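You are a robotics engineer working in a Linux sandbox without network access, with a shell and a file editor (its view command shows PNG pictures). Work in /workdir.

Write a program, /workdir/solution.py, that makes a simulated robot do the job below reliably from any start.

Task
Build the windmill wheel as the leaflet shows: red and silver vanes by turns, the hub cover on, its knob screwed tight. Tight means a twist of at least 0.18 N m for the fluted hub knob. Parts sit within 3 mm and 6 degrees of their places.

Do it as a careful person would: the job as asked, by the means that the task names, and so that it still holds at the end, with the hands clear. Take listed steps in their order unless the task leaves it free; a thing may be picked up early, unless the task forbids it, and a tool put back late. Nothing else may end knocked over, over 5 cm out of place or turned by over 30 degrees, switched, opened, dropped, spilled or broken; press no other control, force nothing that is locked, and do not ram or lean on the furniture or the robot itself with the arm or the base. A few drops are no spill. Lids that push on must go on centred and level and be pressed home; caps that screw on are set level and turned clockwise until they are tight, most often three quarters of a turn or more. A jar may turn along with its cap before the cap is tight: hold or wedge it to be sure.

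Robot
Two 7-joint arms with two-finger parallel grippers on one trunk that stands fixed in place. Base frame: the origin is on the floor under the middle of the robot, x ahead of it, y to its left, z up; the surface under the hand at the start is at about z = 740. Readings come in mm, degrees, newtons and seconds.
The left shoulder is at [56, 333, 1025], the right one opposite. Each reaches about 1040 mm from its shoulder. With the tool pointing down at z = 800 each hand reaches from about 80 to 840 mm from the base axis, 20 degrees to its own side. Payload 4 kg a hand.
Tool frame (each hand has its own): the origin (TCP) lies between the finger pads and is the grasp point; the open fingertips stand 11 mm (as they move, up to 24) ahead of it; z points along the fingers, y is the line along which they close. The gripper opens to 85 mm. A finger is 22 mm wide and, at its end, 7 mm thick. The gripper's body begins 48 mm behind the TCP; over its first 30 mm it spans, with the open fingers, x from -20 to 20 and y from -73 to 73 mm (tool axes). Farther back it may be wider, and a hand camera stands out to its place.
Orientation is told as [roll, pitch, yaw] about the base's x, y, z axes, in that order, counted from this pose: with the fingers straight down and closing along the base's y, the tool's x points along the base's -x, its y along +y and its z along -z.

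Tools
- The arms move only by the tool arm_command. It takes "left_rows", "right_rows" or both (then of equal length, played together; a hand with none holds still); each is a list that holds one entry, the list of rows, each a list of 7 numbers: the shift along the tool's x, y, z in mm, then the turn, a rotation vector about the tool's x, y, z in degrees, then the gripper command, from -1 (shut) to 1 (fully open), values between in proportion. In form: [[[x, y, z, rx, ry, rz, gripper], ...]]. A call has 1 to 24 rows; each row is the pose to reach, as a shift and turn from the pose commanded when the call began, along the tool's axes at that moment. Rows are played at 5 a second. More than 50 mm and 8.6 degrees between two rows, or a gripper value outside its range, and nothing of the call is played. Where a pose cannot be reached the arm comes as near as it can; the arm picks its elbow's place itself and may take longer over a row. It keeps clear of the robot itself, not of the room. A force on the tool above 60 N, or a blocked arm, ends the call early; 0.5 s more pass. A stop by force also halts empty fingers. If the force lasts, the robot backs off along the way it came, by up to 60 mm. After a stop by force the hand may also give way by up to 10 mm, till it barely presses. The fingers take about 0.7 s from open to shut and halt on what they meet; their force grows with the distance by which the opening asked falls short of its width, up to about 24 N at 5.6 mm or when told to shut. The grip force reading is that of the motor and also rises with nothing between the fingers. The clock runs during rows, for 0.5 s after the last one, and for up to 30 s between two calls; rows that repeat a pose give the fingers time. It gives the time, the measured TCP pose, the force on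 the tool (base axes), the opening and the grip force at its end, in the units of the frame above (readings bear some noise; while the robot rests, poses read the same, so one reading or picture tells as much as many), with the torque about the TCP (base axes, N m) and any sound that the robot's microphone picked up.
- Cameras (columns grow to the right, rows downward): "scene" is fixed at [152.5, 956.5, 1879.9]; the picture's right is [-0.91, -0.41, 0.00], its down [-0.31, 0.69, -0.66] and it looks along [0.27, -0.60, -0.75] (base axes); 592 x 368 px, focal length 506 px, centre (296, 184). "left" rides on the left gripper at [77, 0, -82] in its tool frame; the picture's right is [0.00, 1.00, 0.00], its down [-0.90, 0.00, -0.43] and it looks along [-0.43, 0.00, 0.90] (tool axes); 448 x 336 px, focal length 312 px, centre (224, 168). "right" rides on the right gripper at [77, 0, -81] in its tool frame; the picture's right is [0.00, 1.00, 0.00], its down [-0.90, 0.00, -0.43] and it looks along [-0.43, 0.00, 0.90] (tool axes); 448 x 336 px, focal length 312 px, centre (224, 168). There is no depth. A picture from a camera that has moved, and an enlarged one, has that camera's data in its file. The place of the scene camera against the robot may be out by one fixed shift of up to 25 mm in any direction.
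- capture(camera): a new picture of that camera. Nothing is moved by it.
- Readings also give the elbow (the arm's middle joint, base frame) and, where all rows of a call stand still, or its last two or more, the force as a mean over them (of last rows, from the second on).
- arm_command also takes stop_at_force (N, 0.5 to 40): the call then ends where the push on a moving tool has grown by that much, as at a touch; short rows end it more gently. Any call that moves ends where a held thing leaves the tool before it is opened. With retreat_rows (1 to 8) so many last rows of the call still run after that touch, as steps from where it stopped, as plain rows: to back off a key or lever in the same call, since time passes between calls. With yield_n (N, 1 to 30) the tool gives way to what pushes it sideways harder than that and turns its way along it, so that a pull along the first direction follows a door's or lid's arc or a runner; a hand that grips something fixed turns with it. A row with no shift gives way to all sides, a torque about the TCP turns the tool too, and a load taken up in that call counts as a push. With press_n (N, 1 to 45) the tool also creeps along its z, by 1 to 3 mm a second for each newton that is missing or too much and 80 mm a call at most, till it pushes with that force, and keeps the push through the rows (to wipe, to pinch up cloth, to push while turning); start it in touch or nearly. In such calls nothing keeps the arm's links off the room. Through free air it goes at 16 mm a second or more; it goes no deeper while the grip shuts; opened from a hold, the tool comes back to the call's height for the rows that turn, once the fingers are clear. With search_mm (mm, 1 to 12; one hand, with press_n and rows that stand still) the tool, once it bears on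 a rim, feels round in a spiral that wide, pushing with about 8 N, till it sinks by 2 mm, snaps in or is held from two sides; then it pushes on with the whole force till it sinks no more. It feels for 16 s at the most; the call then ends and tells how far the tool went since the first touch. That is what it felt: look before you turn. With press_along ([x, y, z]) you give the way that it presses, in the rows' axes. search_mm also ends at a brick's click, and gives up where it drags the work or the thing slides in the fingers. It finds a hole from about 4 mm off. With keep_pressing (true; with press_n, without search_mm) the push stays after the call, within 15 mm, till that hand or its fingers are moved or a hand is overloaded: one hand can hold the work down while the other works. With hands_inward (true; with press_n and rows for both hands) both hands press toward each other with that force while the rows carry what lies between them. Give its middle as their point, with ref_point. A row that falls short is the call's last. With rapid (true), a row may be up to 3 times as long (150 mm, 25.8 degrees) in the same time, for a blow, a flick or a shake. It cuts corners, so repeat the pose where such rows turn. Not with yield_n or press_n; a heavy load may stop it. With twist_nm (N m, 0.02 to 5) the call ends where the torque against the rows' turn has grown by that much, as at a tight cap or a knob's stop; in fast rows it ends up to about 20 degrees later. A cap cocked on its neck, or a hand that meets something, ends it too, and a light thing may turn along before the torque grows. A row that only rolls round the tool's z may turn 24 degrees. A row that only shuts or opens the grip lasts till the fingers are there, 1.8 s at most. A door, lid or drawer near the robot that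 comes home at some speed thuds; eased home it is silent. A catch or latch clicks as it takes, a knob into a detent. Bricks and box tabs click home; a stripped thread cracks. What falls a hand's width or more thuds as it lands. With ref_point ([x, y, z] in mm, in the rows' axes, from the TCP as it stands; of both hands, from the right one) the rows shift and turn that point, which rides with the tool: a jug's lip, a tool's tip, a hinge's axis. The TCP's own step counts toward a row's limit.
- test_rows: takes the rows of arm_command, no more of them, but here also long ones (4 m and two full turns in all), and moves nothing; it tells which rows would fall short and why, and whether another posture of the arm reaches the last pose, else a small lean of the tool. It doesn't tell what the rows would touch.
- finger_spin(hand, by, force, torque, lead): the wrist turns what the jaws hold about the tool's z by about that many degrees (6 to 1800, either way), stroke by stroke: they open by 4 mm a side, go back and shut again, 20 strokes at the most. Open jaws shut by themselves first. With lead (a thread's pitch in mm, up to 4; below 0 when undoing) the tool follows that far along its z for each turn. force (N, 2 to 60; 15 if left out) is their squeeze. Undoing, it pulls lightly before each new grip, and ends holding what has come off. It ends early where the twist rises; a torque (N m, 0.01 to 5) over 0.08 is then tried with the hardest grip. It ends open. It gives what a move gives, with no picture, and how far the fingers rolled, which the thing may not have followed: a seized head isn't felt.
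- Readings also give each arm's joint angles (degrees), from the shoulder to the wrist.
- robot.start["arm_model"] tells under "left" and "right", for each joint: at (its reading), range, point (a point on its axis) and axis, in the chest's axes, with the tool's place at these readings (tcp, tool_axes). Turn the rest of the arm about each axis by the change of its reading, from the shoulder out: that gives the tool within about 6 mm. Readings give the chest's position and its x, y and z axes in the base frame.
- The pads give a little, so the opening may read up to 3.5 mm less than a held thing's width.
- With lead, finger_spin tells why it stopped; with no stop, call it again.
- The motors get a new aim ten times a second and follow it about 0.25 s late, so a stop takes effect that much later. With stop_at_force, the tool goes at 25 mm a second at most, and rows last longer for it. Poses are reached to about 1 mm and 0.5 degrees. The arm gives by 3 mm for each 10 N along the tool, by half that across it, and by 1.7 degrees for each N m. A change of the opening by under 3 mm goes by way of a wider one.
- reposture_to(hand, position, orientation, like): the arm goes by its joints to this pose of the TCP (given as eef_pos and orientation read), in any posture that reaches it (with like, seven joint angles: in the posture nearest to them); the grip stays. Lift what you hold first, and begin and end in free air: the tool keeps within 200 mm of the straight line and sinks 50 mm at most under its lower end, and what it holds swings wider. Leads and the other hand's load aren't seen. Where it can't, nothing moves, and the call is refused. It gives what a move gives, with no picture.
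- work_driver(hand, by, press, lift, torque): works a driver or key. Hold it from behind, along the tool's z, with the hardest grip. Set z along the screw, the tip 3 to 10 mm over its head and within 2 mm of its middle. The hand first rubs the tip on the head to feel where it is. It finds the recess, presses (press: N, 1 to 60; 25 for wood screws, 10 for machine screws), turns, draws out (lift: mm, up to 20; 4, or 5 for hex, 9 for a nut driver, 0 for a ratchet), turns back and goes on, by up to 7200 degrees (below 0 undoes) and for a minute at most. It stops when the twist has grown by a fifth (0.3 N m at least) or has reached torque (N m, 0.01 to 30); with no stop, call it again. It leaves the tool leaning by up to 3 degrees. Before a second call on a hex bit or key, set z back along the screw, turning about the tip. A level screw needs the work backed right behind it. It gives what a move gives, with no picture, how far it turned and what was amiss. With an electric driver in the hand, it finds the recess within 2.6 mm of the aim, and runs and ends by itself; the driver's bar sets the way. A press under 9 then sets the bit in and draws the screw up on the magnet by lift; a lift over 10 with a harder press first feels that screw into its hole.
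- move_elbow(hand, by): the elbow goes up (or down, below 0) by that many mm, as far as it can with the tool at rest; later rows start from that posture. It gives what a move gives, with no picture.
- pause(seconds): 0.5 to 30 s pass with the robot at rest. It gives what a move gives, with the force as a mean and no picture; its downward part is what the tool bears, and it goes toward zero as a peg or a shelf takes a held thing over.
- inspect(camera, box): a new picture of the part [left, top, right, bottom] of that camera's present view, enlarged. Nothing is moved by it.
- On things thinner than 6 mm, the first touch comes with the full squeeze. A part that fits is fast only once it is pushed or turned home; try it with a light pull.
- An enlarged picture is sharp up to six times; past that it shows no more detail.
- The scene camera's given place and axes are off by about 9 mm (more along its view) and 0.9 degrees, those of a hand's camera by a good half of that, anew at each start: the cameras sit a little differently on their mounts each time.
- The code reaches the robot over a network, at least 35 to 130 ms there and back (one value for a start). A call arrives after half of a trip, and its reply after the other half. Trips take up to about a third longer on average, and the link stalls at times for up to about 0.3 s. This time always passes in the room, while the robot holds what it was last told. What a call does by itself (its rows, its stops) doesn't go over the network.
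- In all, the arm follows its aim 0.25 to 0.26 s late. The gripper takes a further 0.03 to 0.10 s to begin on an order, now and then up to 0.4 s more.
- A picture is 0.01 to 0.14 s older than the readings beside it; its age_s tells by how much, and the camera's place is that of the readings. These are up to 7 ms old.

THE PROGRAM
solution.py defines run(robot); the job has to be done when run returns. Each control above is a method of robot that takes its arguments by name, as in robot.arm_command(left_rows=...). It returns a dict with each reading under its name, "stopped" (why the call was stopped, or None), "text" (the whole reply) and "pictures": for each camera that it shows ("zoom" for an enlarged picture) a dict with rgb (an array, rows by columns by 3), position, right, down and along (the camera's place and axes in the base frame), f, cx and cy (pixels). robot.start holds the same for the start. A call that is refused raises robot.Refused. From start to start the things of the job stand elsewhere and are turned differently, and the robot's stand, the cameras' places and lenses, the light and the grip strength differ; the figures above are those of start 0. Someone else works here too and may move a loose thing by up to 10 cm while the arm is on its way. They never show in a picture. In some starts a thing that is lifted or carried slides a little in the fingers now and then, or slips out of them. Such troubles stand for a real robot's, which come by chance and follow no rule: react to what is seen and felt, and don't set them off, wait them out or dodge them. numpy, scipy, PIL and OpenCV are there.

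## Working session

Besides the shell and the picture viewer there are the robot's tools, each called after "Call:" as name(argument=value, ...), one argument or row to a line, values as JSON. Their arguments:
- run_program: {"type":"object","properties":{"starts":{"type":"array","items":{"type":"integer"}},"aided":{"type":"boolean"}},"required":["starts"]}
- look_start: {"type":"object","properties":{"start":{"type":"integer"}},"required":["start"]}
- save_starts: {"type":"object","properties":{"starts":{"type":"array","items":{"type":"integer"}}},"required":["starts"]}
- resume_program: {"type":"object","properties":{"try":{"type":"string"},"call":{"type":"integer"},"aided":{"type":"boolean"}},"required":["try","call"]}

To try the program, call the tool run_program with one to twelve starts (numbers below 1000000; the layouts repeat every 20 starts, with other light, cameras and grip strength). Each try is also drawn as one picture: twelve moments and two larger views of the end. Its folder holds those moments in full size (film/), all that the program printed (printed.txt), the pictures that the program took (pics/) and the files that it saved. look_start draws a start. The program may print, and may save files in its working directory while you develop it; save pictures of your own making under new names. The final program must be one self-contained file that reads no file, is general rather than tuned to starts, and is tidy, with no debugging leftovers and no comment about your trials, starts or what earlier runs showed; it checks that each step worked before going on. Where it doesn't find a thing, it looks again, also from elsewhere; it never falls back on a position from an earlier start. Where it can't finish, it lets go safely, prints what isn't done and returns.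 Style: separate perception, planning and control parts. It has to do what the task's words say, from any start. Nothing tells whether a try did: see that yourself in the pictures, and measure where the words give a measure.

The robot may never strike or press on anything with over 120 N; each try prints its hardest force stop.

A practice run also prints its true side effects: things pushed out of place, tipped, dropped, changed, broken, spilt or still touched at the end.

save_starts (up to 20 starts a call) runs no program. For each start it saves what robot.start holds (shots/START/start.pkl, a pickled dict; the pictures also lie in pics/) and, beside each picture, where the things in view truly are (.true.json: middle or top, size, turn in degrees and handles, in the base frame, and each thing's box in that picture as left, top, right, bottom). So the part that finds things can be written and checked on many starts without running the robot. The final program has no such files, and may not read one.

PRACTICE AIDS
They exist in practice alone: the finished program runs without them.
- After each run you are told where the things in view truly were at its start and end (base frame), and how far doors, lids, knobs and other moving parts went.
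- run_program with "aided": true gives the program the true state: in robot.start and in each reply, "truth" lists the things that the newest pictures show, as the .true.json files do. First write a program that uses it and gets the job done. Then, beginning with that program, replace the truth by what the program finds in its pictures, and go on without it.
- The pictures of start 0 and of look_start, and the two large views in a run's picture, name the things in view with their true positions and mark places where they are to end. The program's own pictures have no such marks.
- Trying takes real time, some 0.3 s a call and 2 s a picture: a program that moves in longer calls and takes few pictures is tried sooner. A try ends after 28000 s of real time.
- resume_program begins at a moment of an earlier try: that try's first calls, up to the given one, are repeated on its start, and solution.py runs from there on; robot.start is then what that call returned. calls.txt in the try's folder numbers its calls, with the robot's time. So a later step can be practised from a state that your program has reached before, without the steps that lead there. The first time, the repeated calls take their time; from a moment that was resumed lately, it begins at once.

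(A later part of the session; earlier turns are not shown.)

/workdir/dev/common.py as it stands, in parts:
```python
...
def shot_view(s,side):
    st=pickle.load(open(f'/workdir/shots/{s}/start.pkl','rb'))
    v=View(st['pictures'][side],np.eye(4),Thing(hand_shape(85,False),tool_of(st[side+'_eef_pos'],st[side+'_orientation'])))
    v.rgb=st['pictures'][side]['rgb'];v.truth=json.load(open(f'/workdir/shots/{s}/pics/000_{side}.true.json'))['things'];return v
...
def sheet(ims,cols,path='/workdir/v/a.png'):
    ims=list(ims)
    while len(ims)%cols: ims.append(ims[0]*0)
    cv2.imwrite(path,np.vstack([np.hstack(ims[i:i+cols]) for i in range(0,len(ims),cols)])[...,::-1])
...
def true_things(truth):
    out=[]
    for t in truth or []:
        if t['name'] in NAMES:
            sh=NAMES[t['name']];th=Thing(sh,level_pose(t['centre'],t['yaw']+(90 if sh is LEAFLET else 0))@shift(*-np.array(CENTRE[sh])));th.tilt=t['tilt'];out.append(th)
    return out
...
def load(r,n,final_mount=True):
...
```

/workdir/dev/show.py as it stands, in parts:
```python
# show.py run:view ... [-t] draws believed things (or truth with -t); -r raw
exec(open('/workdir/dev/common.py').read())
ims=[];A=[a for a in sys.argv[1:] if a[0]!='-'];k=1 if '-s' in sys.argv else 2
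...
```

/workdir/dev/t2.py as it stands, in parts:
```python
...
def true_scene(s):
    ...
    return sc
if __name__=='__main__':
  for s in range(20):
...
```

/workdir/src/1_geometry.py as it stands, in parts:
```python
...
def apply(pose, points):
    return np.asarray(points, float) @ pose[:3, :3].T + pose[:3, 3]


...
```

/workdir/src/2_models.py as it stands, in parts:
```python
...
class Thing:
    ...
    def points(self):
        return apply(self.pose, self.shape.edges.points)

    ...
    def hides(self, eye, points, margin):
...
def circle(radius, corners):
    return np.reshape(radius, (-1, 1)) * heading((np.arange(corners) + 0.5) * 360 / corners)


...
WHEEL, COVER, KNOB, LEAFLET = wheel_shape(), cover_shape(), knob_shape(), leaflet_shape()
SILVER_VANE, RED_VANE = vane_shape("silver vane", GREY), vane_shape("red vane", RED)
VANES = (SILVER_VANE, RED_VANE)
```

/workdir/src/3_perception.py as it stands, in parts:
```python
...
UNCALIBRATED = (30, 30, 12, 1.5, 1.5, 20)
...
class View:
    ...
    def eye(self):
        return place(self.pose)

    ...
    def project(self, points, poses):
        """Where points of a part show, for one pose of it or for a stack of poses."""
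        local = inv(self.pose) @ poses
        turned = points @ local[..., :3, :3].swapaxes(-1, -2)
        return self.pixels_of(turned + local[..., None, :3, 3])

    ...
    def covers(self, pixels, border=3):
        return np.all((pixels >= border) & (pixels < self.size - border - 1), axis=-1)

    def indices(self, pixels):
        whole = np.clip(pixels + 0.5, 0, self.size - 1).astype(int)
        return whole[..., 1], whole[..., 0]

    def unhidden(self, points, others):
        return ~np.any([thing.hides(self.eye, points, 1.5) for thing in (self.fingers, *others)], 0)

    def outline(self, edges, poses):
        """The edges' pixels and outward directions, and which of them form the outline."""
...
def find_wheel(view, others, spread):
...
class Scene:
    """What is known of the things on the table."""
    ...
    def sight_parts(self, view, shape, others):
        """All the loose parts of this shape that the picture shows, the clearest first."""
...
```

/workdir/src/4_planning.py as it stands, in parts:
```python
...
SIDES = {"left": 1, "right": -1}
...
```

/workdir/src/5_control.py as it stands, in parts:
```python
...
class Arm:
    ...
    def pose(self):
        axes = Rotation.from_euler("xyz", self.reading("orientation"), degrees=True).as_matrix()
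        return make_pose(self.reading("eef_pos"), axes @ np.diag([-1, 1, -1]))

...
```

```bash
cd /workdir && cat runs/009_start2/printed.txt | cut -c1-220 | head -150; ls runs/009_start2 runs/008_start4 | head -100
```

```text
[1] 5s r travel<park<send n23 [ 402.8 -493.   970.5] f14 l0 w85.0 F[-0.1 -0.8  0. ] q[-29  14  -4 105   1  61  38]
[2] 6s r travel<park<send n3 [ 399.6 -519.8  959.6] f0 l0 w85.0 F[-0.1  0.4  0.6] q[-30  16  -1 104   0  60  29]
[3] 10s l travel<send<overhead_views n14 [ 599.4   34.5 1083.2] f-90 l25 w85.0 F[-0.9  0.4  0.4] q[  6  38 -24  53  -9  80  66]
[4] view 0 left overhead_views<find_frame
       find_wheel 0.89/243 wheel frame [595.6  30.7 758.7] yaw 4.4 tilt 0.5 ERR [-1.6 -2.1 19.1] dyaw 0.4 true tilt 0
       find_leaflet 0.69/59 leaflet [852.1  31.5 740. ] yaw -2.3 tilt 0.0 ERR [13.1 -9.3 -0.5] dyaw 0.7 true tilt 0
[5] 12s l travel<send<overhead_views n3 [ 556.5   64.5 1083.5] f-90 l25 w85.0 F[-0.3  0.2  0.3] q[  1  31 -26  67 -11  75  70]
[6] view 1 left overhead_views<set_up_camera
       find_wheel 0.89/243 wheel frame [595.6  30.9 759. ] yaw 4.4 tilt 0.7 ERR [-1.7 -1.8 19.4] dyaw 0.4 true tilt 0
      CAL [-0.22 -0.22 18.67] [-0.43  0.51  0.  ] 0.08 wheel frame [592.  34. 740.] yaw 4.4 tilt 0.0 ERR [-5.   1.   0.4] dyaw 0.4 true tilt 0
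[7] 14s l travel<send<set_up_camera n7 [580.6   1.2 890.4] f-109 l0 w85.0 F[ 0.1 -0.4  0.9] q[ 25  50 -17  59  14  72  69]
[8] view 2 left set_up_camera
       find_wheel 0.91/222 wheel frame [593.3  34.1 740.9] yaw 4.5 tilt 0.1 ERR [-3.7  1.1  1.3] dyaw 0.5 true tilt 0
      CAL [-2.35 -1.76 18.77] [-0.35  0.35  0.2 ] 0.14 wheel frame [595.4  31.6 740. ] yaw 4.2 tilt 0.0 ERR [-1.6 -1.4  0.4] dyaw 0.2 true tilt 0
[9] 18s l travel<send<set_up_camera n12 [586.7  37.1 930.2] f-29 l0 w85.0 F[-0.1  0.9  0.2] q[29 45  1 60 -1 75  1]
[10] view 3 left set_up_camera
       find_wheel 0.89/212 wheel frame [597.   32.7 740. ] yaw 4.2 tilt 0.1 ERR [ 0.1 -0.2  0.4] dyaw 0.2 true tilt 0
      CAL [-1.46 -0.7  19.13] [-0.39  0.21  0.44] 0.15 wheel frame [595.6  32.9 740.2] yaw 3.9 tilt 0.0 ERR [-1.4 -0.1  0.6] dyaw -0.1 true tilt 0
[11] 22s l travel<send<set_up_camera n14 [614.8  67.1 990.1] f61 l0 w85.0 F[0.  0.2 0.1] q[ 33  46  20  49 -14  87 -79]
[12] view 4 left set_up_camera
       find_wheel 0.90/232 wheel frame [595.9  33.  740. ] yaw 4.0 tilt 0.3 ERR [-1.   0.2  0.4] dyaw -0.0 true tilt 0
      CAL [-1.44 -0.43 19.03] [-0.36  0.18  0.36] 0.18 wheel frame [595.7  33.  740.4] yaw 4.0 tilt 0.0 ERR [-1.3  0.1  0.8] dyaw 0.0 true tilt 0
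[13] 26s l travel<park<send n14 [399.8 520.4 960.2] f-0 l0 w85.0 F[ 0.3 -0.9  0.2] q[-16  16  17 104  -6  60  36]
[14] 30s r travel<send<overhead_views n15 [ 555.2   -0.8 1084.4] f90 l26 w85.0 F[-0.1  0.2  0.1] q[  5  35 -33  62  -4  74  60]
[15] view 5 right overhead_views<set_up_camera
       find_wheel 0.84/243 wheel frame [598.1  39.9 735.9] yaw 3.9 tilt 0.6 ERR [ 0.7  6.8 -3.7] dyaw -0.1 true tilt 0
      CAL [ 0.3  -0.02 -4.45] [-0.04 -0.57  0.  ] 0.09 wheel frame [593.8  39.6 740. ] yaw 3.9 tilt 0.0 ERR [-3.2  6.6  0.4] dyaw -0.1 true tilt 0
[16] 32s r travel<send<set_up_camera n7 [577.5  71.3 886.9] f114 l0 w85.0 F[-0.9  1.   0.6] q[ 30  58 -23  46  20  79  68]
[17] view 6 right set_up_camera
       find_wheel 0.85/226 wheel frame [592.   37.7 738. ] yaw 3.9 tilt 0.1 ERR [-4.9  4.7 -1.6] dyaw -0.1 true tilt 0
      CAL [ 2.29  4.45 -4.48] [-0.08 -0.65  0.35] 0.18 wheel frame [595.2  34.6 740. ] yaw 3.6 tilt 0.0 ERR [-1.8  1.6  0.4] dyaw -0.4 true tilt 0
[18] 36s r travel<send<set_up_camera n12 [588.7  29.4 932.2] f35 l0 w85.0 F[-0.6  0.1  0.3] q[31 52 -8 47  6 82 -3]
[19] view 7 right set_up_camera
       find_wheel 0.85/219 wheel frame [598.9  34.2 739.9] yaw 3.6 tilt 0.1 ERR [1.9 1.2 0.3] dyaw -0.4 true tilt 0
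      CAL [ 1.67  6.49 -3.53] [-0.11 -0.34 -0.36] 0.17 wheel frame [597.   32.7 740. ] yaw 4.4 tilt 0.1 ERR [ 0.  -0.3  0.4] dyaw 0.4 true tilt 0
[20] 40s r travel<send<set_up_camera n14 [619.6  -1.7 990.5] f-56 l0 w85.0 F[-0.9 -0.7 -0.3] q[ 33  52   9  34  -7  94 -84]
[21] view 8 right set_up_camera
       find_wheel 0.86/242 wheel frame [596.8  32.3 739.7] yaw 4.3 tilt 0.1 ERR [-0.2 -0.6  0.1] dyaw 0.3 true tilt 0
      CAL [ 1.53  6.43 -3.27] [-0.13 -0.35 -0.16] 0.19 wheel frame [596.9  32.5 739.7] yaw 4.1 tilt 0.1 ERR [-0.2 -0.5  0.1] dyaw 0.1 true tilt 0
[22] 45s r travel<send<overhead_views n22 [ 596.2 -332.2 1083.5] f90 l25 w85.0 F[ 0.6 -0.3  0.2] q[-28  38 -30  56  -7  91  93]
[23] view 9 right overhead_views<survey
       find_wheel None
      WHEEL False wheel frame [596.9  32.5 739.7] yaw 4.1 tilt 0.1 ERR [-0.2 -0.5  0.1] dyaw 0.1 true tilt 0 (0.08, 74)
      SEEN 0.89/107 red vane [ 487.4 -296.4  738.6] yaw 1.2 tilt 1.8 ERR [-0.6  0.1 -5.8] dyaw 0.2 true tilt 0
      SEEN 0.87/113 red vane [ 486.9 -209.7  741.3] yaw -0.2 tilt 8.9 ERR [-0.7  0.3 -0.8] dyaw -1.2 true tilt 0
      SEEN 0.85/91 hub cover [ 682.  -269.6  742.6] yaw 3.9 tilt 0.7 ERR [ 1.2  0.4 -1.4] dyaw 0.0 true tilt 0
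[24] 51s r travel<park<send n15 [ 398.4 -519.4  959.7] f-0 l0 w85.0 F[-0.3  0.8  0.1] q[-32  16  -3 104   1  59  28]
[25] 54s l travel<send<overhead_views n15 [ 599.4   64.6 1081.2] f-90 l25 w85.0 F[-0.1  0.   0.3] q[  8  36 -13  56 -17  81  74]
[26] view 10 left overhead_views<survey
      WHEEL True wheel frame [595.8  33.  740. ] yaw 4.1 tilt 0.0 ERR [-1.2 -0.   0.4] dyaw 0.1 true tilt 0 (0.88, 232)
      SEEN 0.86/55 red vane [499.  254.7 743.2] yaw 5.2 tilt 6.2 ERR [-1.7  2.5 -2.6] dyaw 1.2 true tilt 0
      SEEN 0.90/51 knob [684.1 229.6 745.8] yaw 2.9 tilt 5.9 ERR [-2.1 -1.5  1.8] dyaw -21.1 true tilt 0
[27] 58s l travel<send<overhead_views n8 [ 590.   327.4 1083. ] f-90 l26 w85.0 F[-0.4 -0.4 -0.5] q[-20  34 -13  58 -18  92  99]
[28] view 11 left overhead_views<survey
      WHEEL True wheel frame [596.   32.7 740. ] yaw 4.0 tilt 0.0 ERR [-1.  -0.3  0.4] dyaw -0.0 true tilt 0 (0.92, 82)
      SEEN 0.87/113 silver vane [492.7 338.1 738.9] yaw 4.2 tilt 5.8 ERR [-1.9  1.3 -7.3] dyaw 0.2 true tilt 0
      SEEN 0.82/94 silver vane [565.8 514.5 735.7] yaw -97.9 tilt 5.2 ERR [-1.3  1.8 -5.2] dyaw 0.1 true tilt 6
      SEEN 0.87/118 red vane [643.1 347.3 737.1] yaw 3.6 tilt 2.4 ERR [ 0.4  1.8 -5.2] dyaw -0.4 true tilt 0
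[29] 61s l travel<send<overhead_views n7 [ 582.1  533.7 1083.1] f-60 l25 w85.0 F[0.7 0.2 0.2] q[-37  35  -4  56 -23  91  94]
[30] view 12 left overhead_views<survey
       find_wheel None
      WHEEL False wheel frame [596.   32.7 740. ] yaw 4.0 tilt 0.0 ERR [-1.  -0.3  0.4] dyaw -0.0 true tilt 0 (0.1, 168)
      SEEN 0.88/118 silver vane [464.4 448.  739.9] yaw 107.3 tilt 4.1 ERR [-3.6 -0.3 -4.8] dyaw 0.3 true tilt 4
      SEEN 0.82/98 silver vane [494.3 335.3 743.4] yaw 3.6 tilt 1.7 ERR [-0.8 -0.5 -0.6] dyaw -0.4 true tilt 0
      SEEN 0.74/98 silver vane [566.  512.1 740.5] yaw -97.5 tilt 5.5 ERR [-1.  -0.3  0.2] dyaw 0.5 true tilt 6
[31] 66s l travel<park<send n10 [401.3 518.6 959.8] f0 l0 w85.0 F[ 0.2 -0.4 -0.1] q[-19  16  13 105  -4  59  34]
[32] 68s r travel<send<overhead_views n7 [ 492.5 -366.5 1082.2] f-0 l25 w85.0 F[-0.1 -0.5  0.3] q[-20   0 -12 105  -4  50   9]
[33] view 13 right overhead_views<look_for<mount_all
      WHEEL True wheel frame [596.5  32.7 740. ] yaw 4.2 tilt 0.0 ERR [-0.5 -0.3  0.4] dyaw 0.2 true tilt 0 (0.88, 45)
[34] 73s r travel<send<overhead_views n6 [ 491.  -164.9 1083.3] f-0 l25 w85.0 F[-0.1  0.5  0.9] q[  3   7 -28  99  20  54 -40]
[35] view 14 right overhead_views<look_for<mount_all
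      WHEEL True wheel frame [596.5  32.3 740. ] yaw 4.1 tilt 0.0 ERR [-0.5 -0.7  0.4] dyaw 0.1 true tilt 0 (0.85, 240)
[36] 77s r travel<park<send n11 [ 400.6 -521.4  958.9] f0 l0 w85.0 F[0.  0.2 0.1] q[-38  17 -10 104   3  60  26]
[37] 81s l travel<send<overhead_views n14 [ 492.    31.5 1081.9] f0 l26 w85.0 F[0.  0.2 0.1] q[ 37  16 -11  86  24  62 -56]
[38] view 15 left overhead_views<look_for<mount_all
      WHEEL True wheel frame [595.5  33.2 740. ] yaw 4.0 tilt 0.0 ERR [-1.5  0.2  0.4] dyaw 0.0 true tilt 0 (0.9, 232)
[39] 84s l travel<send<overhead_views n7 [ 493.2  233.3 1084.6] f-0 l26 w85.0 F[0.1 0.6 0.7] q[ 15   2  -3 103  10  51 -22]
[40] view 16 left overhead_views<look_for<mount_all
      WHEEL True wheel frame [595.3  33.2 740. ] yaw 4.1 tilt 0.0 ERR [-1.7  0.2  0.4] dyaw 0.1 true tilt 0 (0.89, 231)
      SEEN 0.81/97 silver vane [493.5 338.7 742.9] yaw 4.0 tilt 6.1 ERR [-1.6  1.5 -1. ] dyaw 0.0 true tilt 0
[41] 88s l travel<send<overhead_views n6 [ 492.7  433.9 1083.3] f0 l26 w85.0 F[-0.2  0.1 -0.2] q[ -4   1  16 104 -12  51  25]
[42] view 17 left overhead_views<look_for<mount_all
       find_wheel None
      WHEEL False wheel frame [595.3  33.2 740. ] yaw 4.1 tilt 0.0 ERR [-1.7  0.2  0.4] dyaw 0.1 true tilt 0 (0.72, 27)
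      SEEN 0.90/98 silver vane [494.5 335.5 744.3] yaw 3.8 tilt 1.5 ERR [-0.6 -0.3  0.1] dyaw -0.2 true tilt 0
      SEEN 0.77/92 silver vane [464.7 449.6 741.7] yaw 106.7 tilt 3.0 ERR [-2.2  0.7  0.4] dyaw -0.3 true tilt 4
      SEEN 0.69/68 silver vane [567.4 514.  746.4] yaw -97.5 tilt 4.8 ERR [-0.7 -0.3 -1. ] dyaw 0.5 true tilt 6
[43] 91s l travel<send<overhead_views n5 [ 490.7  583.6 1083.2] f-0 l26 w85.0 F[-0.3  0.4 -0.3] q[-21  12  24  93 -26  60  54]
[44] view 18 left overhead_views<look_for<mount_all
       find_wheel None
      WHEEL False wheel frame [595.3  33.2 740. ] yaw 4.1 tilt 0.0 ERR [-1.7  0.2  0.4] dyaw 0.1 true tilt 0 (0.08, 129)
      SEEN 0.96/39 silver vane [463.6 446.8 740.3] yaw 107.0 tilt 9.9 ERR [-2.5 -1.1 -4. ] dyaw -0.0 true tilt 4
      SEEN 0.87/99 silver vane [565.4 514.2 743.4] yaw -97.1 tilt 4.4 ERR [-1.1  1.   0.9] dyaw 0.9 true tilt 6
[45] 96s l travel<park<send n6 [402.2 516.8 958.4] f-0 l0 w85.0 F[-0.2  1.4 -0.2] q[ -8  17  26 105  -8  60  38]
[46] 98s r travel<send<overhead_views n10 [ 674.2 -367.  1082. ] f-0 l26 w85.0 F[ 0.5  0.3 -0.7] q[-12  25 -13  74   5  56   0]
[47] view 19 right overhead_views<look_for<mount_all
       find_wheel None
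      WHEEL False wheel frame [595.3  33.2 740. ] yaw 4.1 tilt 0.0 ERR [-1.7  0.2  0.4] dyaw 0.1 true tilt 0 (0.89, 20)
[48] 102s r travel<send<overhead_views n6 [ 669.6 -169.2 1082.5] f0 l26 w85.0 F[ 0.2 -0.1 -0.3] q[ 12  28 -12  70  16  60 -26]
[49] view 20 right overhead_views<look_for<mount_all
      WHEEL True wheel frame [596.6  31.7 740. ] yaw 4.1 tilt 0.0 ERR [-0.4 -1.3  0.4] dyaw 0.1 true tilt 0 (0.87, 143)
[50] 106s r travel<park<send n13 [ 398.7 -518.   960.6] f-0 l0 w85.0 F[-0.7 -0.2  0.3] q[-33  16  -5 104   1  60  28]
[51] 110s l travel<send<overhead_views n16 [ 669.    35.7 1083.3] f-0 l26 w85.0 F[ 0.  -0.6 -1.6] q[ 40  36  19  56   0  67 -27]
[52] view 21 left overhead_views<look_for<mount_all
      WHEEL True wheel frame [595.4  33.1 740. ] yaw 4.1 tilt 0.0 ERR [-1.6  0.1  0.4] dyaw 0.1 true tilt 0 (0.9, 221)
[53] 112s l travel<send<overhead_views n6 [ 672.3  232.4 1084.4] f0 l26 w85.0 F[ 1.  -1.3  0.3] q[22 25 16 73 -4 57 -7]
[54] view 22 left overhead_views<look_for<mount_all
      WHEEL True wheel frame [595.1  33.1 740. ] yaw 4.1 tilt 0.0 ERR [-1.9  0.1  0.4] dyaw 0.1 true tilt 0 (0.89, 157)
      SEEN 0.97/71 silver vane [491.3 338.6 737.9] yaw 3.6 tilt 1.7 ERR [-3.9  2.  -5.6] dyaw -0.4 true tilt 0
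[55] 115s l travel<send<overhead_views n7 [ 671.2  433.8 1083.5] f0 l25 w85.0 F[-0.3  0.   0. ] q[ -3  25  16  73 -16  58  21]
[56] view 23 left overhead_views<look_for<mount_all
       find_wheel None
      WHEEL False wheel frame [595.1  33.1 740. ] yaw 4.1 tilt 0.0 ERR [-1.9  0.1  0.4] dyaw 0.1 true tilt 0 (0.93, 18)
      SEEN 0.95/75 silver vane [564.5 513.2 737.5] yaw -97.5 tilt 5.6 ERR [-2.4  0.6 -3.1] dyaw 0.5 true tilt 6
      SEEN 0.92/89 silver vane [490.9 335.9 741.4] yaw 3.7 tilt 2.1 ERR [-3.9 -0.5 -3.7] dyaw -0.3 true tilt 0
[57] 118s l travel<send<overhead_views n5 [ 672.7  582.3 1081.4] f0 l25 w85.0 F[-0.1 -0.2  0.8] q[-21  33  14  61 -22  66  36]
[58] view 24 left overhead_views<look_for<mount_all
       find_wheel None
      WHEEL False wheel frame [595.1  33.1 740. ] yaw 4.1 tilt 0.0 ERR [-1.9  0.1  0.4] dyaw 0.1 true tilt 0 (0.0, 0)
      SEEN 0.95/83 silver vane [564.2 511.9 737.9] yaw -97.4 tilt 6.0 ERR [-2.4 -0.8 -2.7] dyaw 0.6 true tilt 6
[59] 124s l travel<send<take n11 [490.4 335.2 828.7] f4 l6 w44.0 F[-0.6  0.8 -0.6] q[ 16  35  19 104  -8  46   3]
[60] view 25 left take<mount_all
      FIT track_part 0.92/63 silver vane [493.3 336.3 742.6] yaw 3.8 tilt 2.4 ERR [-1.5 -0.2 -2.5] dyaw -0.2 true tilt 0
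[61] 125s l move<take<mount_all n2 [494.2 335.2 808.7] f4 l2 w30.1 F[-1.1  0.9  0.1] q[ 11  37  16 106 -12  41   7]
[62] 128s l feel_toward<take<mount_all n9 [495.4 334.5 778.6] f4 l3 w30.1 F[ 0.2 -0.7 -1.2] q[ 10  40  15 107 -13  36   8]
[63] 129s l set_opening<take<mount_all n1 [496.2 335.3 779.1] f4 l2 w14.2 F[-0.1  0.1  1.4] q[ 10  40  15 107 -13  36   8]
[64] 131s l move<rise<take n7 [494.6 336.1 851.3] f4 l2 w14.4 F[0.8 1.1 1. ] q[ 12  32  17 104 -10  47   6]
[65] 133s l travel<send<insert n10 [568.2 182.  852. ] f1 l1 w0.0 F[ 0.3 -1.7  0. ] q[ 26  42  16  84 -12  57  -8] stopped in row 6 (left hand): the held thing left the tool; the commanded pose is now the measured one
Setback: the silver vane has left the left hand
[66] 136s l travel<send<overhead_views n15 [491.2 376.5 963.8] f-90 l26 w85.2 F[ 0.1 -0.1  0.4] q[-34  29 -17  92 -17  70 116]
[67] view 26 left overhead_views<look_for<mount_all
       find_wheel None
      WHEEL False wheel frame [595.1  33.1 740. ] yaw 4.1 tilt 0.0 ERR [-1.9  0.1  0.4] dyaw 0.1 true tilt 0 (0.13, 85)
[68] 141s l travel<send<overhead_views n15 [ 461.   335.7 1082.7] f0 l26 w85.2 F[-0.1  0.8 -0.1] q[-14  -5 -12 110  -2  50   4]
[69] view 27 left overhead_views<look_for<mount_all
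      WHEEL True wheel frame [595.5  32.9 740. ] yaw 4.0 tilt 0.0 ERR [-1.5 -0.1  0.4] dyaw 0.0 true tilt 0 (0.92, 116)
      SEEN 0.81/113 silver vane [533.4 165.6 751.6] yaw 68.6 tilt 11.9 ERR [-2.1  0.8  2.7] dyaw -0.4 true tilt 25
      SEEN 0.74/99 silver vane [565.9 511.6 743.1] yaw -97.5 tilt 2.6 ERR [-1.5 -0.5  0.9] dyaw -0.5 true tilt 6
      SEEN 0.69/50 silver vane [592.6  42.  745.4] yaw 10.6 tilt 9.3 ERR [  86.5 -154.    -6. ] dyaw -58.4 true tilt 25
[70] 146s l travel<park<send n7 [398.6 522.4 960.8] f0 l0 w85.2 F[ 0.  -0.7  0.3] q[-28  16   2 104  -1  60  30]
[71] 150s r travel<send<take n19 [524.6 167.  837.3] f68 l12 w44.1 F[-0.9 -0.7 -0.2] q[ 45  58 -17  54  28  66   4]
[72] view 28 right take<mount_all
      FIT track_part 0.88/80 silver vane [537.7 162.1 751.2] yaw 69.0 tilt 23.5 ERR [ 0.  -0.9 -2. ] dyaw -0.0 true tilt 25
Setback: the silver vane no longer lies where it was seen
[73] 151s r move<rise<free_hands n2 [524.4 167.1 840.8] f68 l12 w44.1 F[ 0.  -0.8 -0.2] q[ 45  58 -17  53  28  66   4]
[74] 153s r travel<send<take n3 [525.1 166.5 843.8] f70 l23 w44.1 F[ 0.2 -0.5 -0.5] q[ 53  59 -10  52  34  70  -1]
[75] view 29 right take<mount_all
      FIT track_part 0.88/77 silver vane [538.7 160.4 748.9] yaw 69.3 tilt 25.5 ERR [ 0.4 -2.5 -4. ] dyaw 0.3 true tilt 25
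[76] 154s r move<take<mount_all n3 [524.8 164.7 814.6] f70 l25 w30.2 F[-0.2  0.2  0.4] q[ 53  60 -10  57  38  64  -6]
[77] 157s r feel_toward<take<mount_all n9 [523.3 165.2 785.5] f70 l25 w30.2 F[-0.3 -0.1 -0.4] q[ 54  63 -10  58  39  62  -8]
runs/008_start4:
a0.pkl
a0.png
a1.pkl
a1.png
a2.pkl
a2.png
a3.pkl
a3.png
calls.txt
film
film.png
pics
printed.txt
r0.pkl
r0.png
r1.pkl
r1.png
r2.pkl
r2.png
solution.py

runs/009_start2:
calls.txt
film
film.png
pics
printed.txt
solution.py
v000.pkl
v001.pkl
v002.pkl
v003.pkl
v004.pkl
v005.pkl
v006.pkl
v007.pkl
v008.pkl
v009.pkl
v010.pkl
v011.pkl
v012.pkl
v013.pkl
v014.pkl
v015.pkl
v016.pkl
v017.pkl
v018.pkl
v019.pkl
v020.pkl
v021.pkl
v022.pkl
v023.pkl
v024.pkl
v025.pkl
v026.pkl
v027.pkl
v028.pkl
v029.pkl
v030.pkl
v031.pkl
```

View /workdir/start0/pics/000_scene.png

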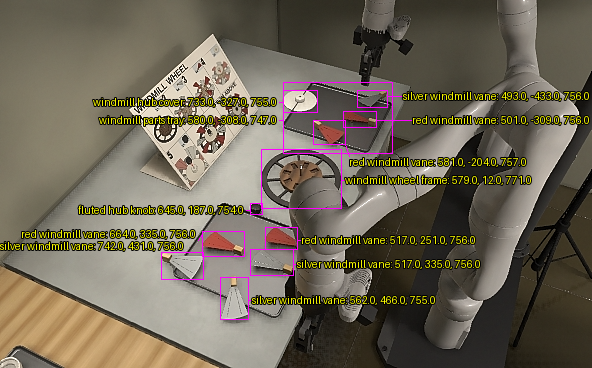

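```bash
cd /workdir && cat > dev/crop.py <<'EOF'
# crop.py name run:view,... : enlarged crops round each true thing of that name with the true outline
exec(open('/workdir/dev/common.py').read())
def crop(v,t,size=440,over=True):
    px=v.project(t.shape.edges.points,t.pose);c=(px.min(0)+px.max(0))/2;h=np.ptp(px,axis=0).max()/2+8
    k=size/(2*h);M=np.array([[k,0,-k*(c[0]-h)],[0,k,-k*(c[1]-h)]])
    im=cv2.warpAffine(v.rgb,M,(size,size),flags=cv2.INTER_CUBIC);im=(255*(im/255)**.8).astype('u1').copy()
    if over:
        p,n,sh=v.outline(t.shape.edges,t.pose);sh[sh]=~t.hides(v.eye,t.points[sh],-.7)
        for u in p[sh]: cv2.circle(im,tuple((M@[*u,1]).round().astype(int).tolist()),1,(0,255,0),-1)
    return im,v.covers(px).mean()
if __name__=='__main__':
  ims=[]
  for a in sys.argv[2:]:
    r,ns=a.split(':')
    for n in ns.split(','):
        v,sc=load(r,n)
        for t in true_things(v.truth):
            if sys.argv[1] in t.shape.name and t.tilt<1:
                im,c=crop(v,t)
                if c>.6: cv2.putText(im,f'{r}:{n}',(3,12),0,.45,(255,255,0));ims.append(im)
  sheet(ims[:12],4)
EOF
python dev/crop.py vane 9:25,26,9,11,17
```

```text
(no output)
```

View /workdir/v/a.png

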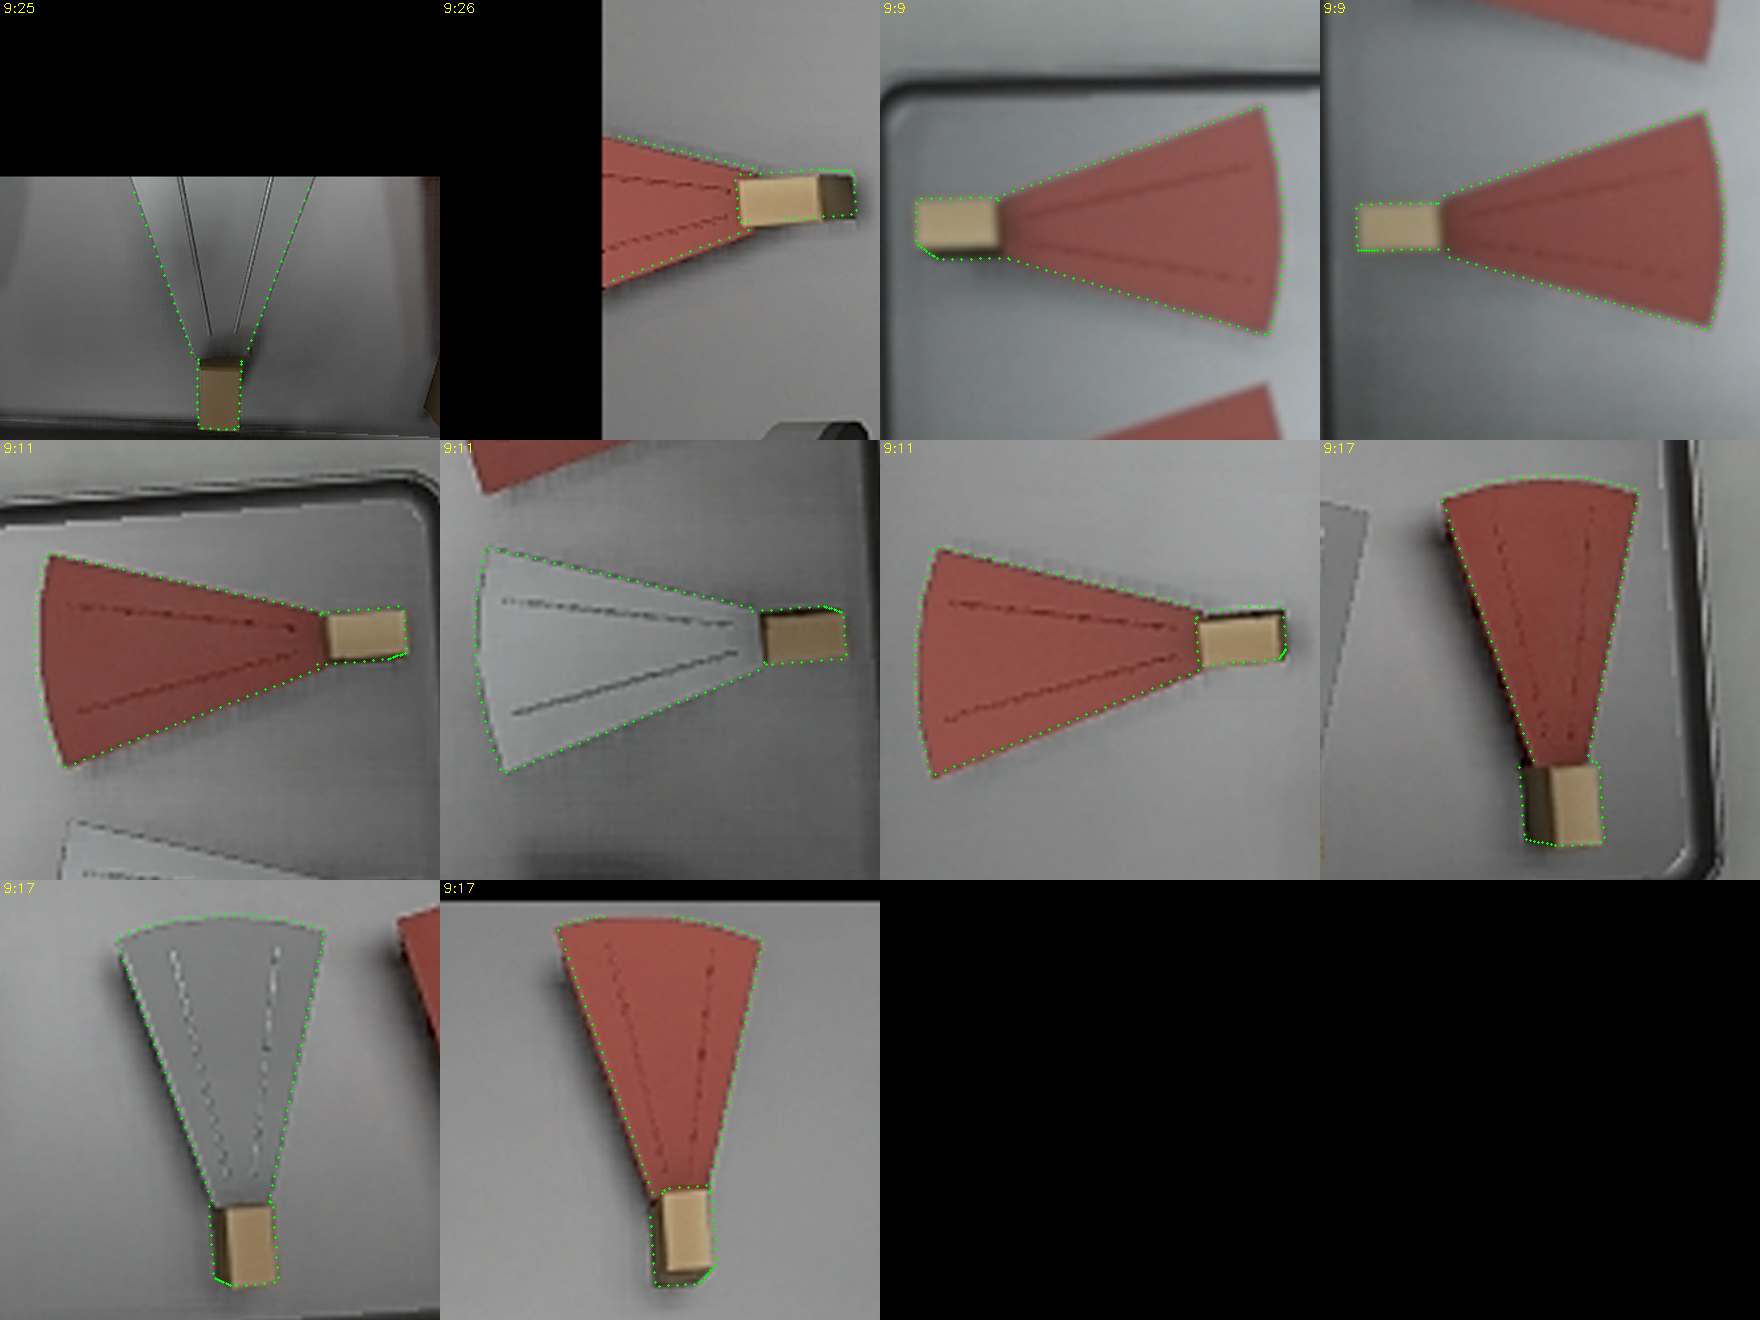

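```bash
cd /workdir && cat > /tmp/m.py <<'EOF'
exec(open('/workdir/dev/crop.py').read().split("if __name__")[0])
ims=[]
for s in range(20):
  for side in SIDES:
    v=shot_view(s,side)
    for t in true_things(v.truth):
        if t.shape in (SILVER_VANE,WHEEL):
            im,c=crop(v,t,190,False)
            if c>.8: cv2.putText(im,f'{s}{side[0]}',(3,12),0,.45,(255,255,0));ims.append(im)
for n in (9,13):
    v,sc=load(9,n)
    for t in true_things(v.truth):
        if t.shape in (SILVER_VANE,):
            im,c=crop(v,t,190,False)
            if c>.8: ims.append(im)
print(len(ims));sheet(ims,10)
EOF
python /tmp/m.py
```

```text
81
```

View /workdir/v/a.png

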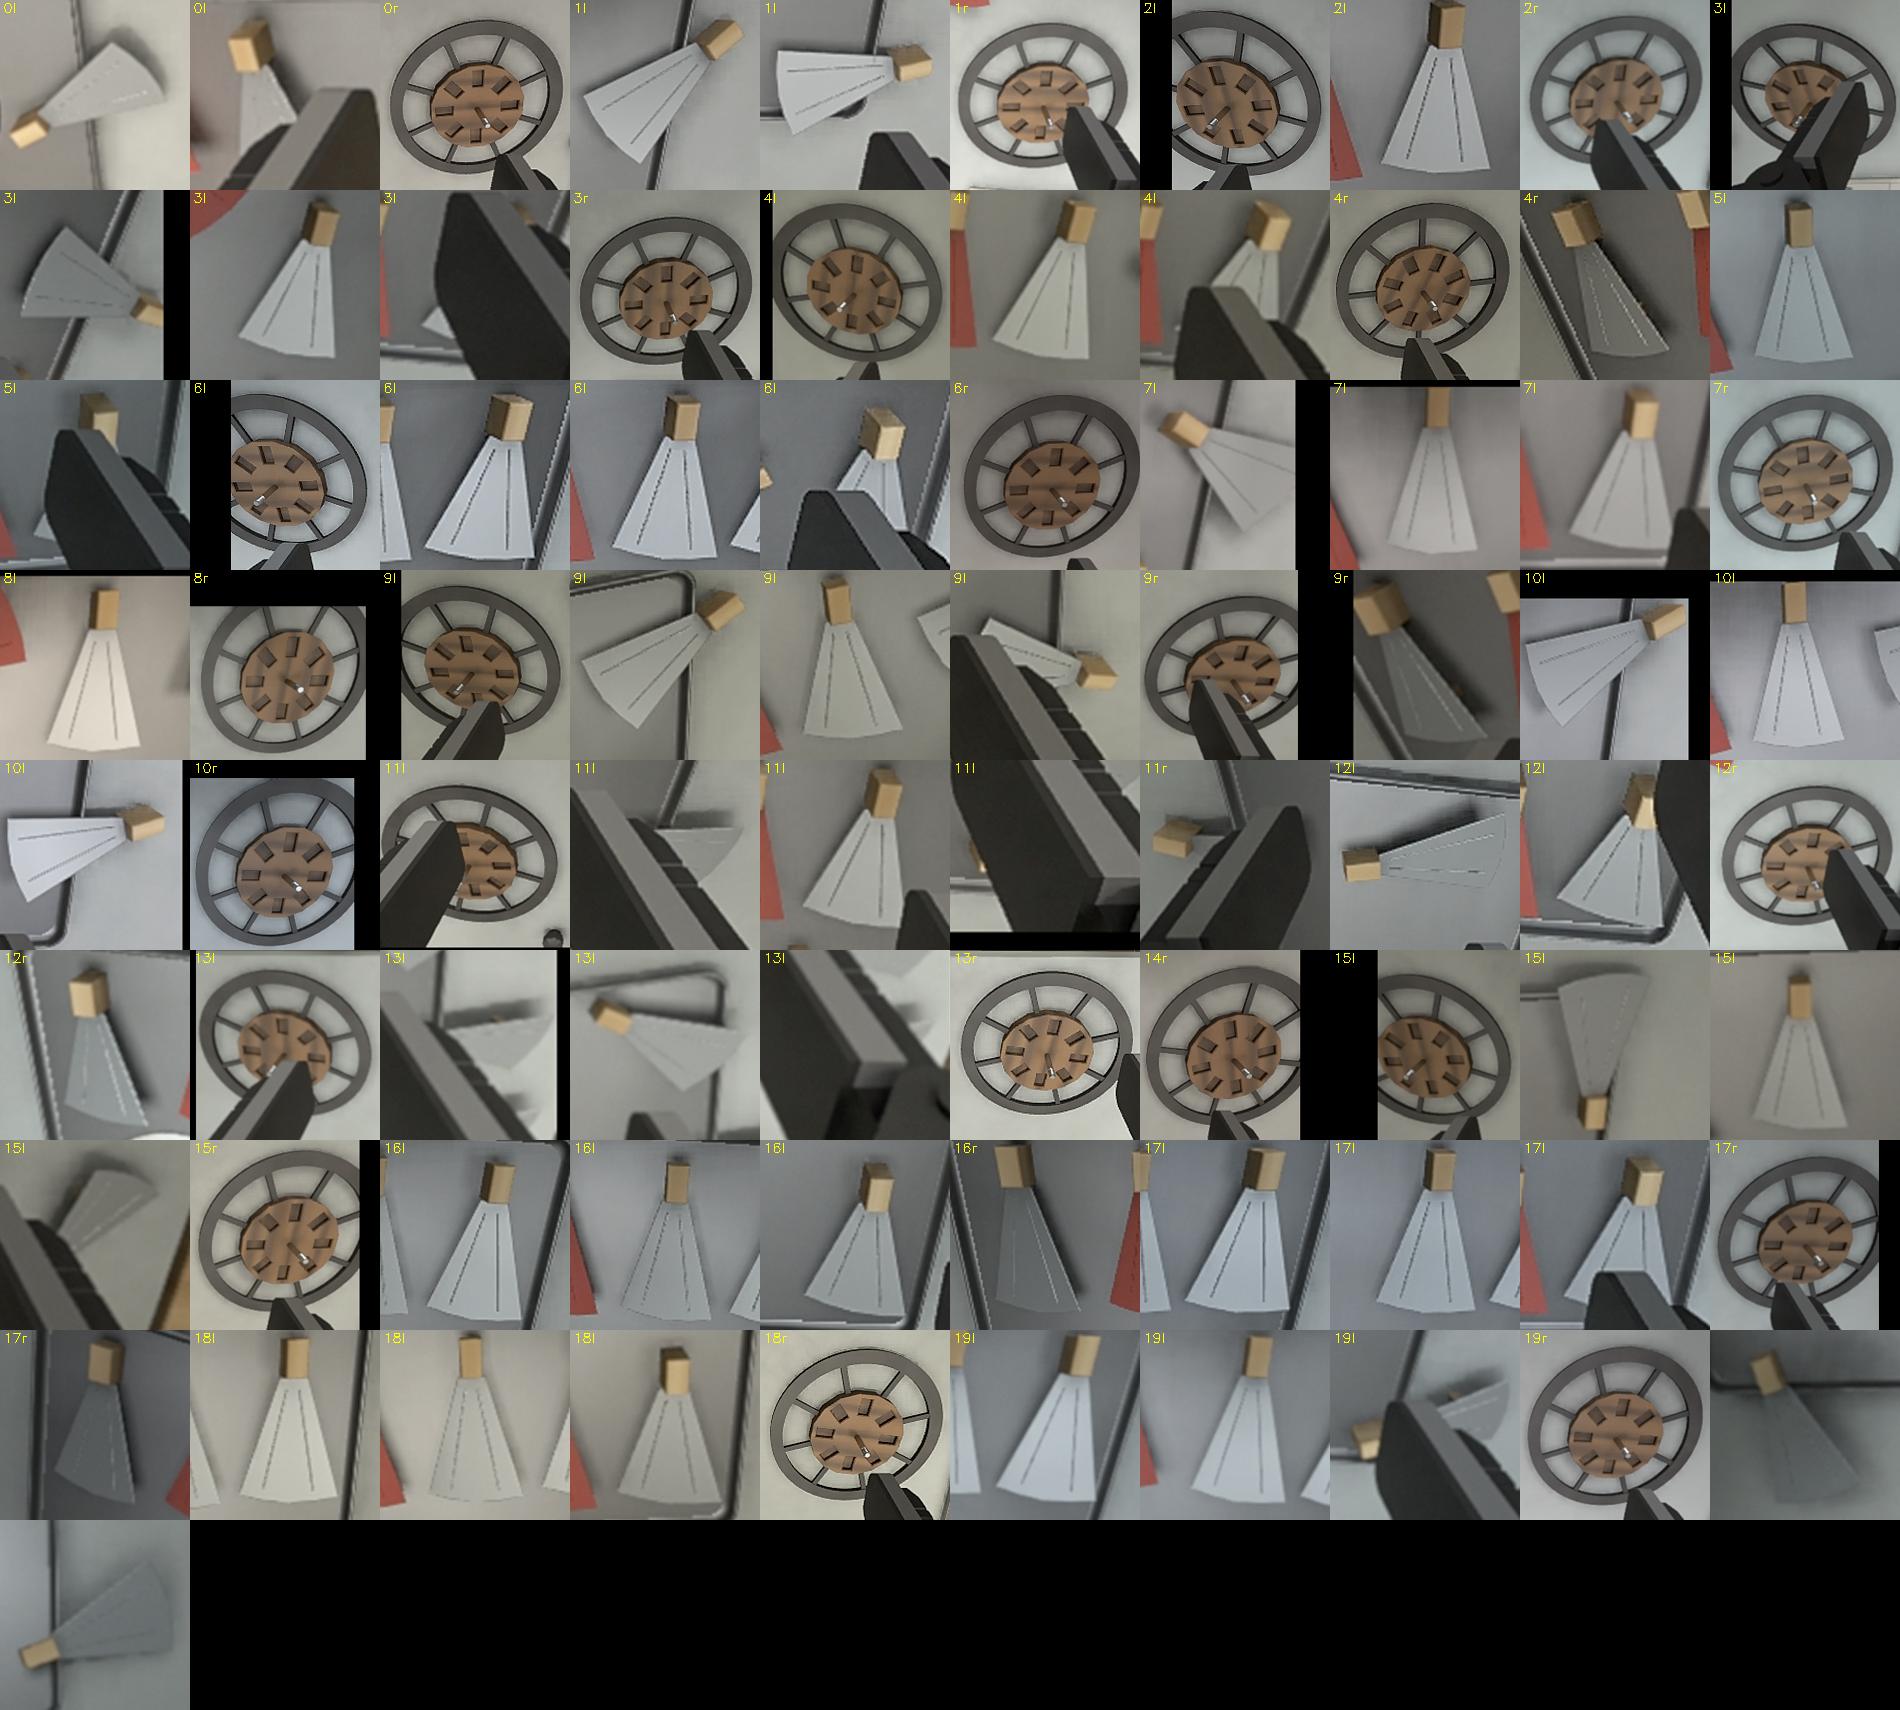

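```bash
cd /workdir && cat > /tmp/m.py <<'EOF'
exec(open('/workdir/dev/t2.py').read().split("if __name__")[0])
H=[];B=[];R=[]
for s in range(20):
  for side in SIDES:
    v=shot_view(s,side)
    def at(P):
        px=v.project(P,np.eye(4));ok=v.covers(px)&v.unhidden(P,[]);i=v.indices(px[ok]);L,r,y=[c[i] for c in v.channels];return np.c_[r/(L+15),y/(L+15),r/y].tolist()
    w=find_wheel(v,[],UNCALIBRATED)
    if w: H+=at(apply(w.pose,np.vstack([circle(25,8),circle(52,8)])+16*Z))
    sc=Scene()
    for sh in VANES:
        for x in sc.sight_parts(v,sh,[]):
            if x.support>.78:
                B+=at(apply(x.pose,[(0,0,20),(-6,0,20),(6,0,20)]))
                if sh is RED_VANE: R+=at(apply(x.pose,[(50,0,14.5),(80,0,14.5)]))
  print(s,[(t.shape.name,t.tilt,round(t.pose[2,3])) for t in true_scene(s).loose if t.tilt>1])
for A in (H,B,R): print(len(A));print(np.percentile(A,[0,2,10,50,90,98,100],axis=0).T)
EOF
python /tmp/m.py; python - <<'EOF'
import json,collections
c=collections.Counter()
for s in range(20):
    for t in json.load(open(f'/workdir/shots/{s}/pics/000_scene.true.json'))['things']: c[t['name']]+=1
print(c)
EOF
sed -n 150,200p runs/009_start2/printed.txt | cut -c1-330
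```

```text
0 [('silver vane', 7, 743), ('red vane', 5, 745), ('silver vane', 6, 744), ('silver vane', 6, 744), ('knob', 16, 742)]
1 [('silver vane', 6, 744), ('silver vane', 7, 744)]
2 [('silver vane', 4, 742), ('silver vane', 6, 744), ('silver vane', 4, 742)]
3 [('silver vane', 6, 744), ('red vane', 6, 744), ('silver vane', 6, 744)]
4 [('silver vane', 10, 744)]
5 [('silver vane', 6, 744)]
6 [('red vane', 9, 744)]
7 [('silver vane', 9, 744), ('silver vane', 6, 744)]
8 [('silver vane', 6, 744), ('red vane', 4, 744), ('silver vane', 11, 742), ('silver vane', 6, 744)]
9 [('silver vane', 6, 744)]
10 [('silver vane', 7, 744), ('silver vane', 6, 744), ('silver vane', 7, 744)]
11 [('silver vane', 9, 744), ('silver vane', 8, 743), ('silver vane', 6, 744)]
12 []
13 [('silver vane', 4, 742), ('silver vane', 4, 742), ('silver vane', 5, 743)]
14 [('silver vane', 4, 742), ('silver vane', 4, 742)]
15 [('silver vane', 3, 745), ('red vane', 7, 744), ('silver vane', 6, 744)]
16 []
17 [('red vane', 11, 742)]
18 [('red vane', 6, 743)]
19 [('red vane', 9, 744), ('silver vane', 4, 742), ('silver vane', 7, 744)]
468
[[ 0.01  0.12  0.21  0.25  0.27  0.28  0.29]
 [-0.02  0.08  0.14  0.18  0.21  0.22  0.24]
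 [-9.44  1.23  1.27  1.4   1.56  1.69  6.46]]
425
[[0.12 0.15 0.16 0.18 0.22 0.23 0.24]
 [0.2  0.21 0.22 0.24 0.27 0.27 0.28]
 [0.58 0.66 0.7  0.76 0.84 0.87 0.91]]
206
[[ 0.37  0.61  0.68  0.74  0.79  0.81  0.82]
 [ 0.04  0.05  0.05  0.07  0.08  0.09  0.1 ]
 [ 5.67  8.82  9.58 11.03 12.87 13.63 14.75]]
Counter({'silver windmill vane': 80, 'red windmill vane': 80, 'windmill wheel frame': 20, 'windmill hub cover': 20, 'fluted hub knob': 20, 'windmill parts tray': 19, 'windmill vane tray': 19, 'windmill leaflet': 4})
[77] 157s r feel_toward<take<mount_all n9 [523.3 165.2 785.5] f70 l25 w30.2 F[-0.3 -0.1 -0.4] q[ 54  63 -10  58  39  62  -8]
[78] 158s r set_opening<take<mount_all n1 [523.8 164.7 785. ] f70 l25 w13.8 F[ 0.2  0.4 -0.4] q[ 54  63 -10  57  39  62  -8]
[79] 160s r move<rise<take n7 [523.1 164.9 850.5] f70 l25 w13.8 F[ 0.5 -0.5  0.8] q[ 54  58 -10  55  37  68  -4]
[80] 162s r travel<send<insert n6 [592.2  75.6 850.7] f94 l0 w13.8 F[-0.4 -0.5 -0.5] q[ 28  62 -28  44  25  78  46]
[81] view 30 right insert<mount_all
      FIT measure_load 0.72/54 silver vane [591.8  79.6 813.3] yaw 94.1 tilt 0.8 ERR [ 0.6 -0.8 -1.9] dyaw 0.1 true tilt 0
      WHEEL True wheel frame [597.1  32.7 740. ] yaw 4.2 tilt 0.0 ERR [ 0.1 -0.3  0.4] dyaw 0.2 true tilt 0 (0.88, 86)
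[82] 163s r move<insert<mount_all n2 [594.8  75.3 850.8] f94 l1 w13.8 F[ 0.3 -0.5 -1.1] q[ 29  63 -28  41  26  80  47]
[83] 166s r feel_toward<insert<mount_all n12 [593.8  75.7 798.6] f94 l1 w13.8 F[0.2 1.2 0.1] q[ 29  66 -27  45  26  74  46]
[84] 168s r feel_toward<insert<mount_all n6 [594.4  74.9 789.8] f94 l1 w13.8 F[ 0.2 -0.2  0.5] q[ 29  66 -27  46  26  72  45] stopped in row 6 (right hand): the force on the tool changed by as much as was asked; the commanded pose now lies on the row's line, as far along as t
[85] 171s r press<insert<mount_all n10 [593.2  74.7 783.8] f95 l1 w13.8 F[0.1 0.1 0.6] q[ 29  67 -26  47  26  71  46] the right tool went since the first touch: [-1.1, -0.3, -5.7] stopped in row 10 (right hand): it sank and bears again, or is held from two sides; the commanded pose is now the measured one
[86] 172s r set_opening<let_go<insert n1 [593.1  74.6 783.6] f95 l1 w19.7 F[0.3 0.6 0.2] q[ 29  67 -26  47  26  71  46]
[87] 174s r move<rise<insert n8 [593.4  74.8 858.4] f95 l1 w19.7 F[-0.3  0.   0.3] q[ 29  62 -27  42  25  80  47]
[88] view 31 right check_seat<mount_all
      WHEEL True wheel frame [596.8  32.6 740. ] yaw 4.2 tilt 0.0 ERR [ 0.8 -0.4  0.4] dyaw 0.2 true tilt 0 (0.85, 110)
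   seat silver vane 0.8619721720759947 69 (1.2495595997391098, 2.482649970166173)
Setback: a silver vane is out of reach
Setback: a silver vane is out of reach
Setback: a silver vane is out of reach
Setback: a silver vane is out of reach
Setback: a silver vane is out of reach
Setback: a silver vane is out of reach
[89] 180s r travel<park<withdraw n18 [ 399.3 -520.7  959.8] f-0 l0 w19.7 F[-0.8  0.3  0.1] q[-35  17  -6 104   2  60  27]
Not done: the silver vanes; the red vanes; the hub cover; the knob, screwed tight; the last check
cpu 36 views 32
```

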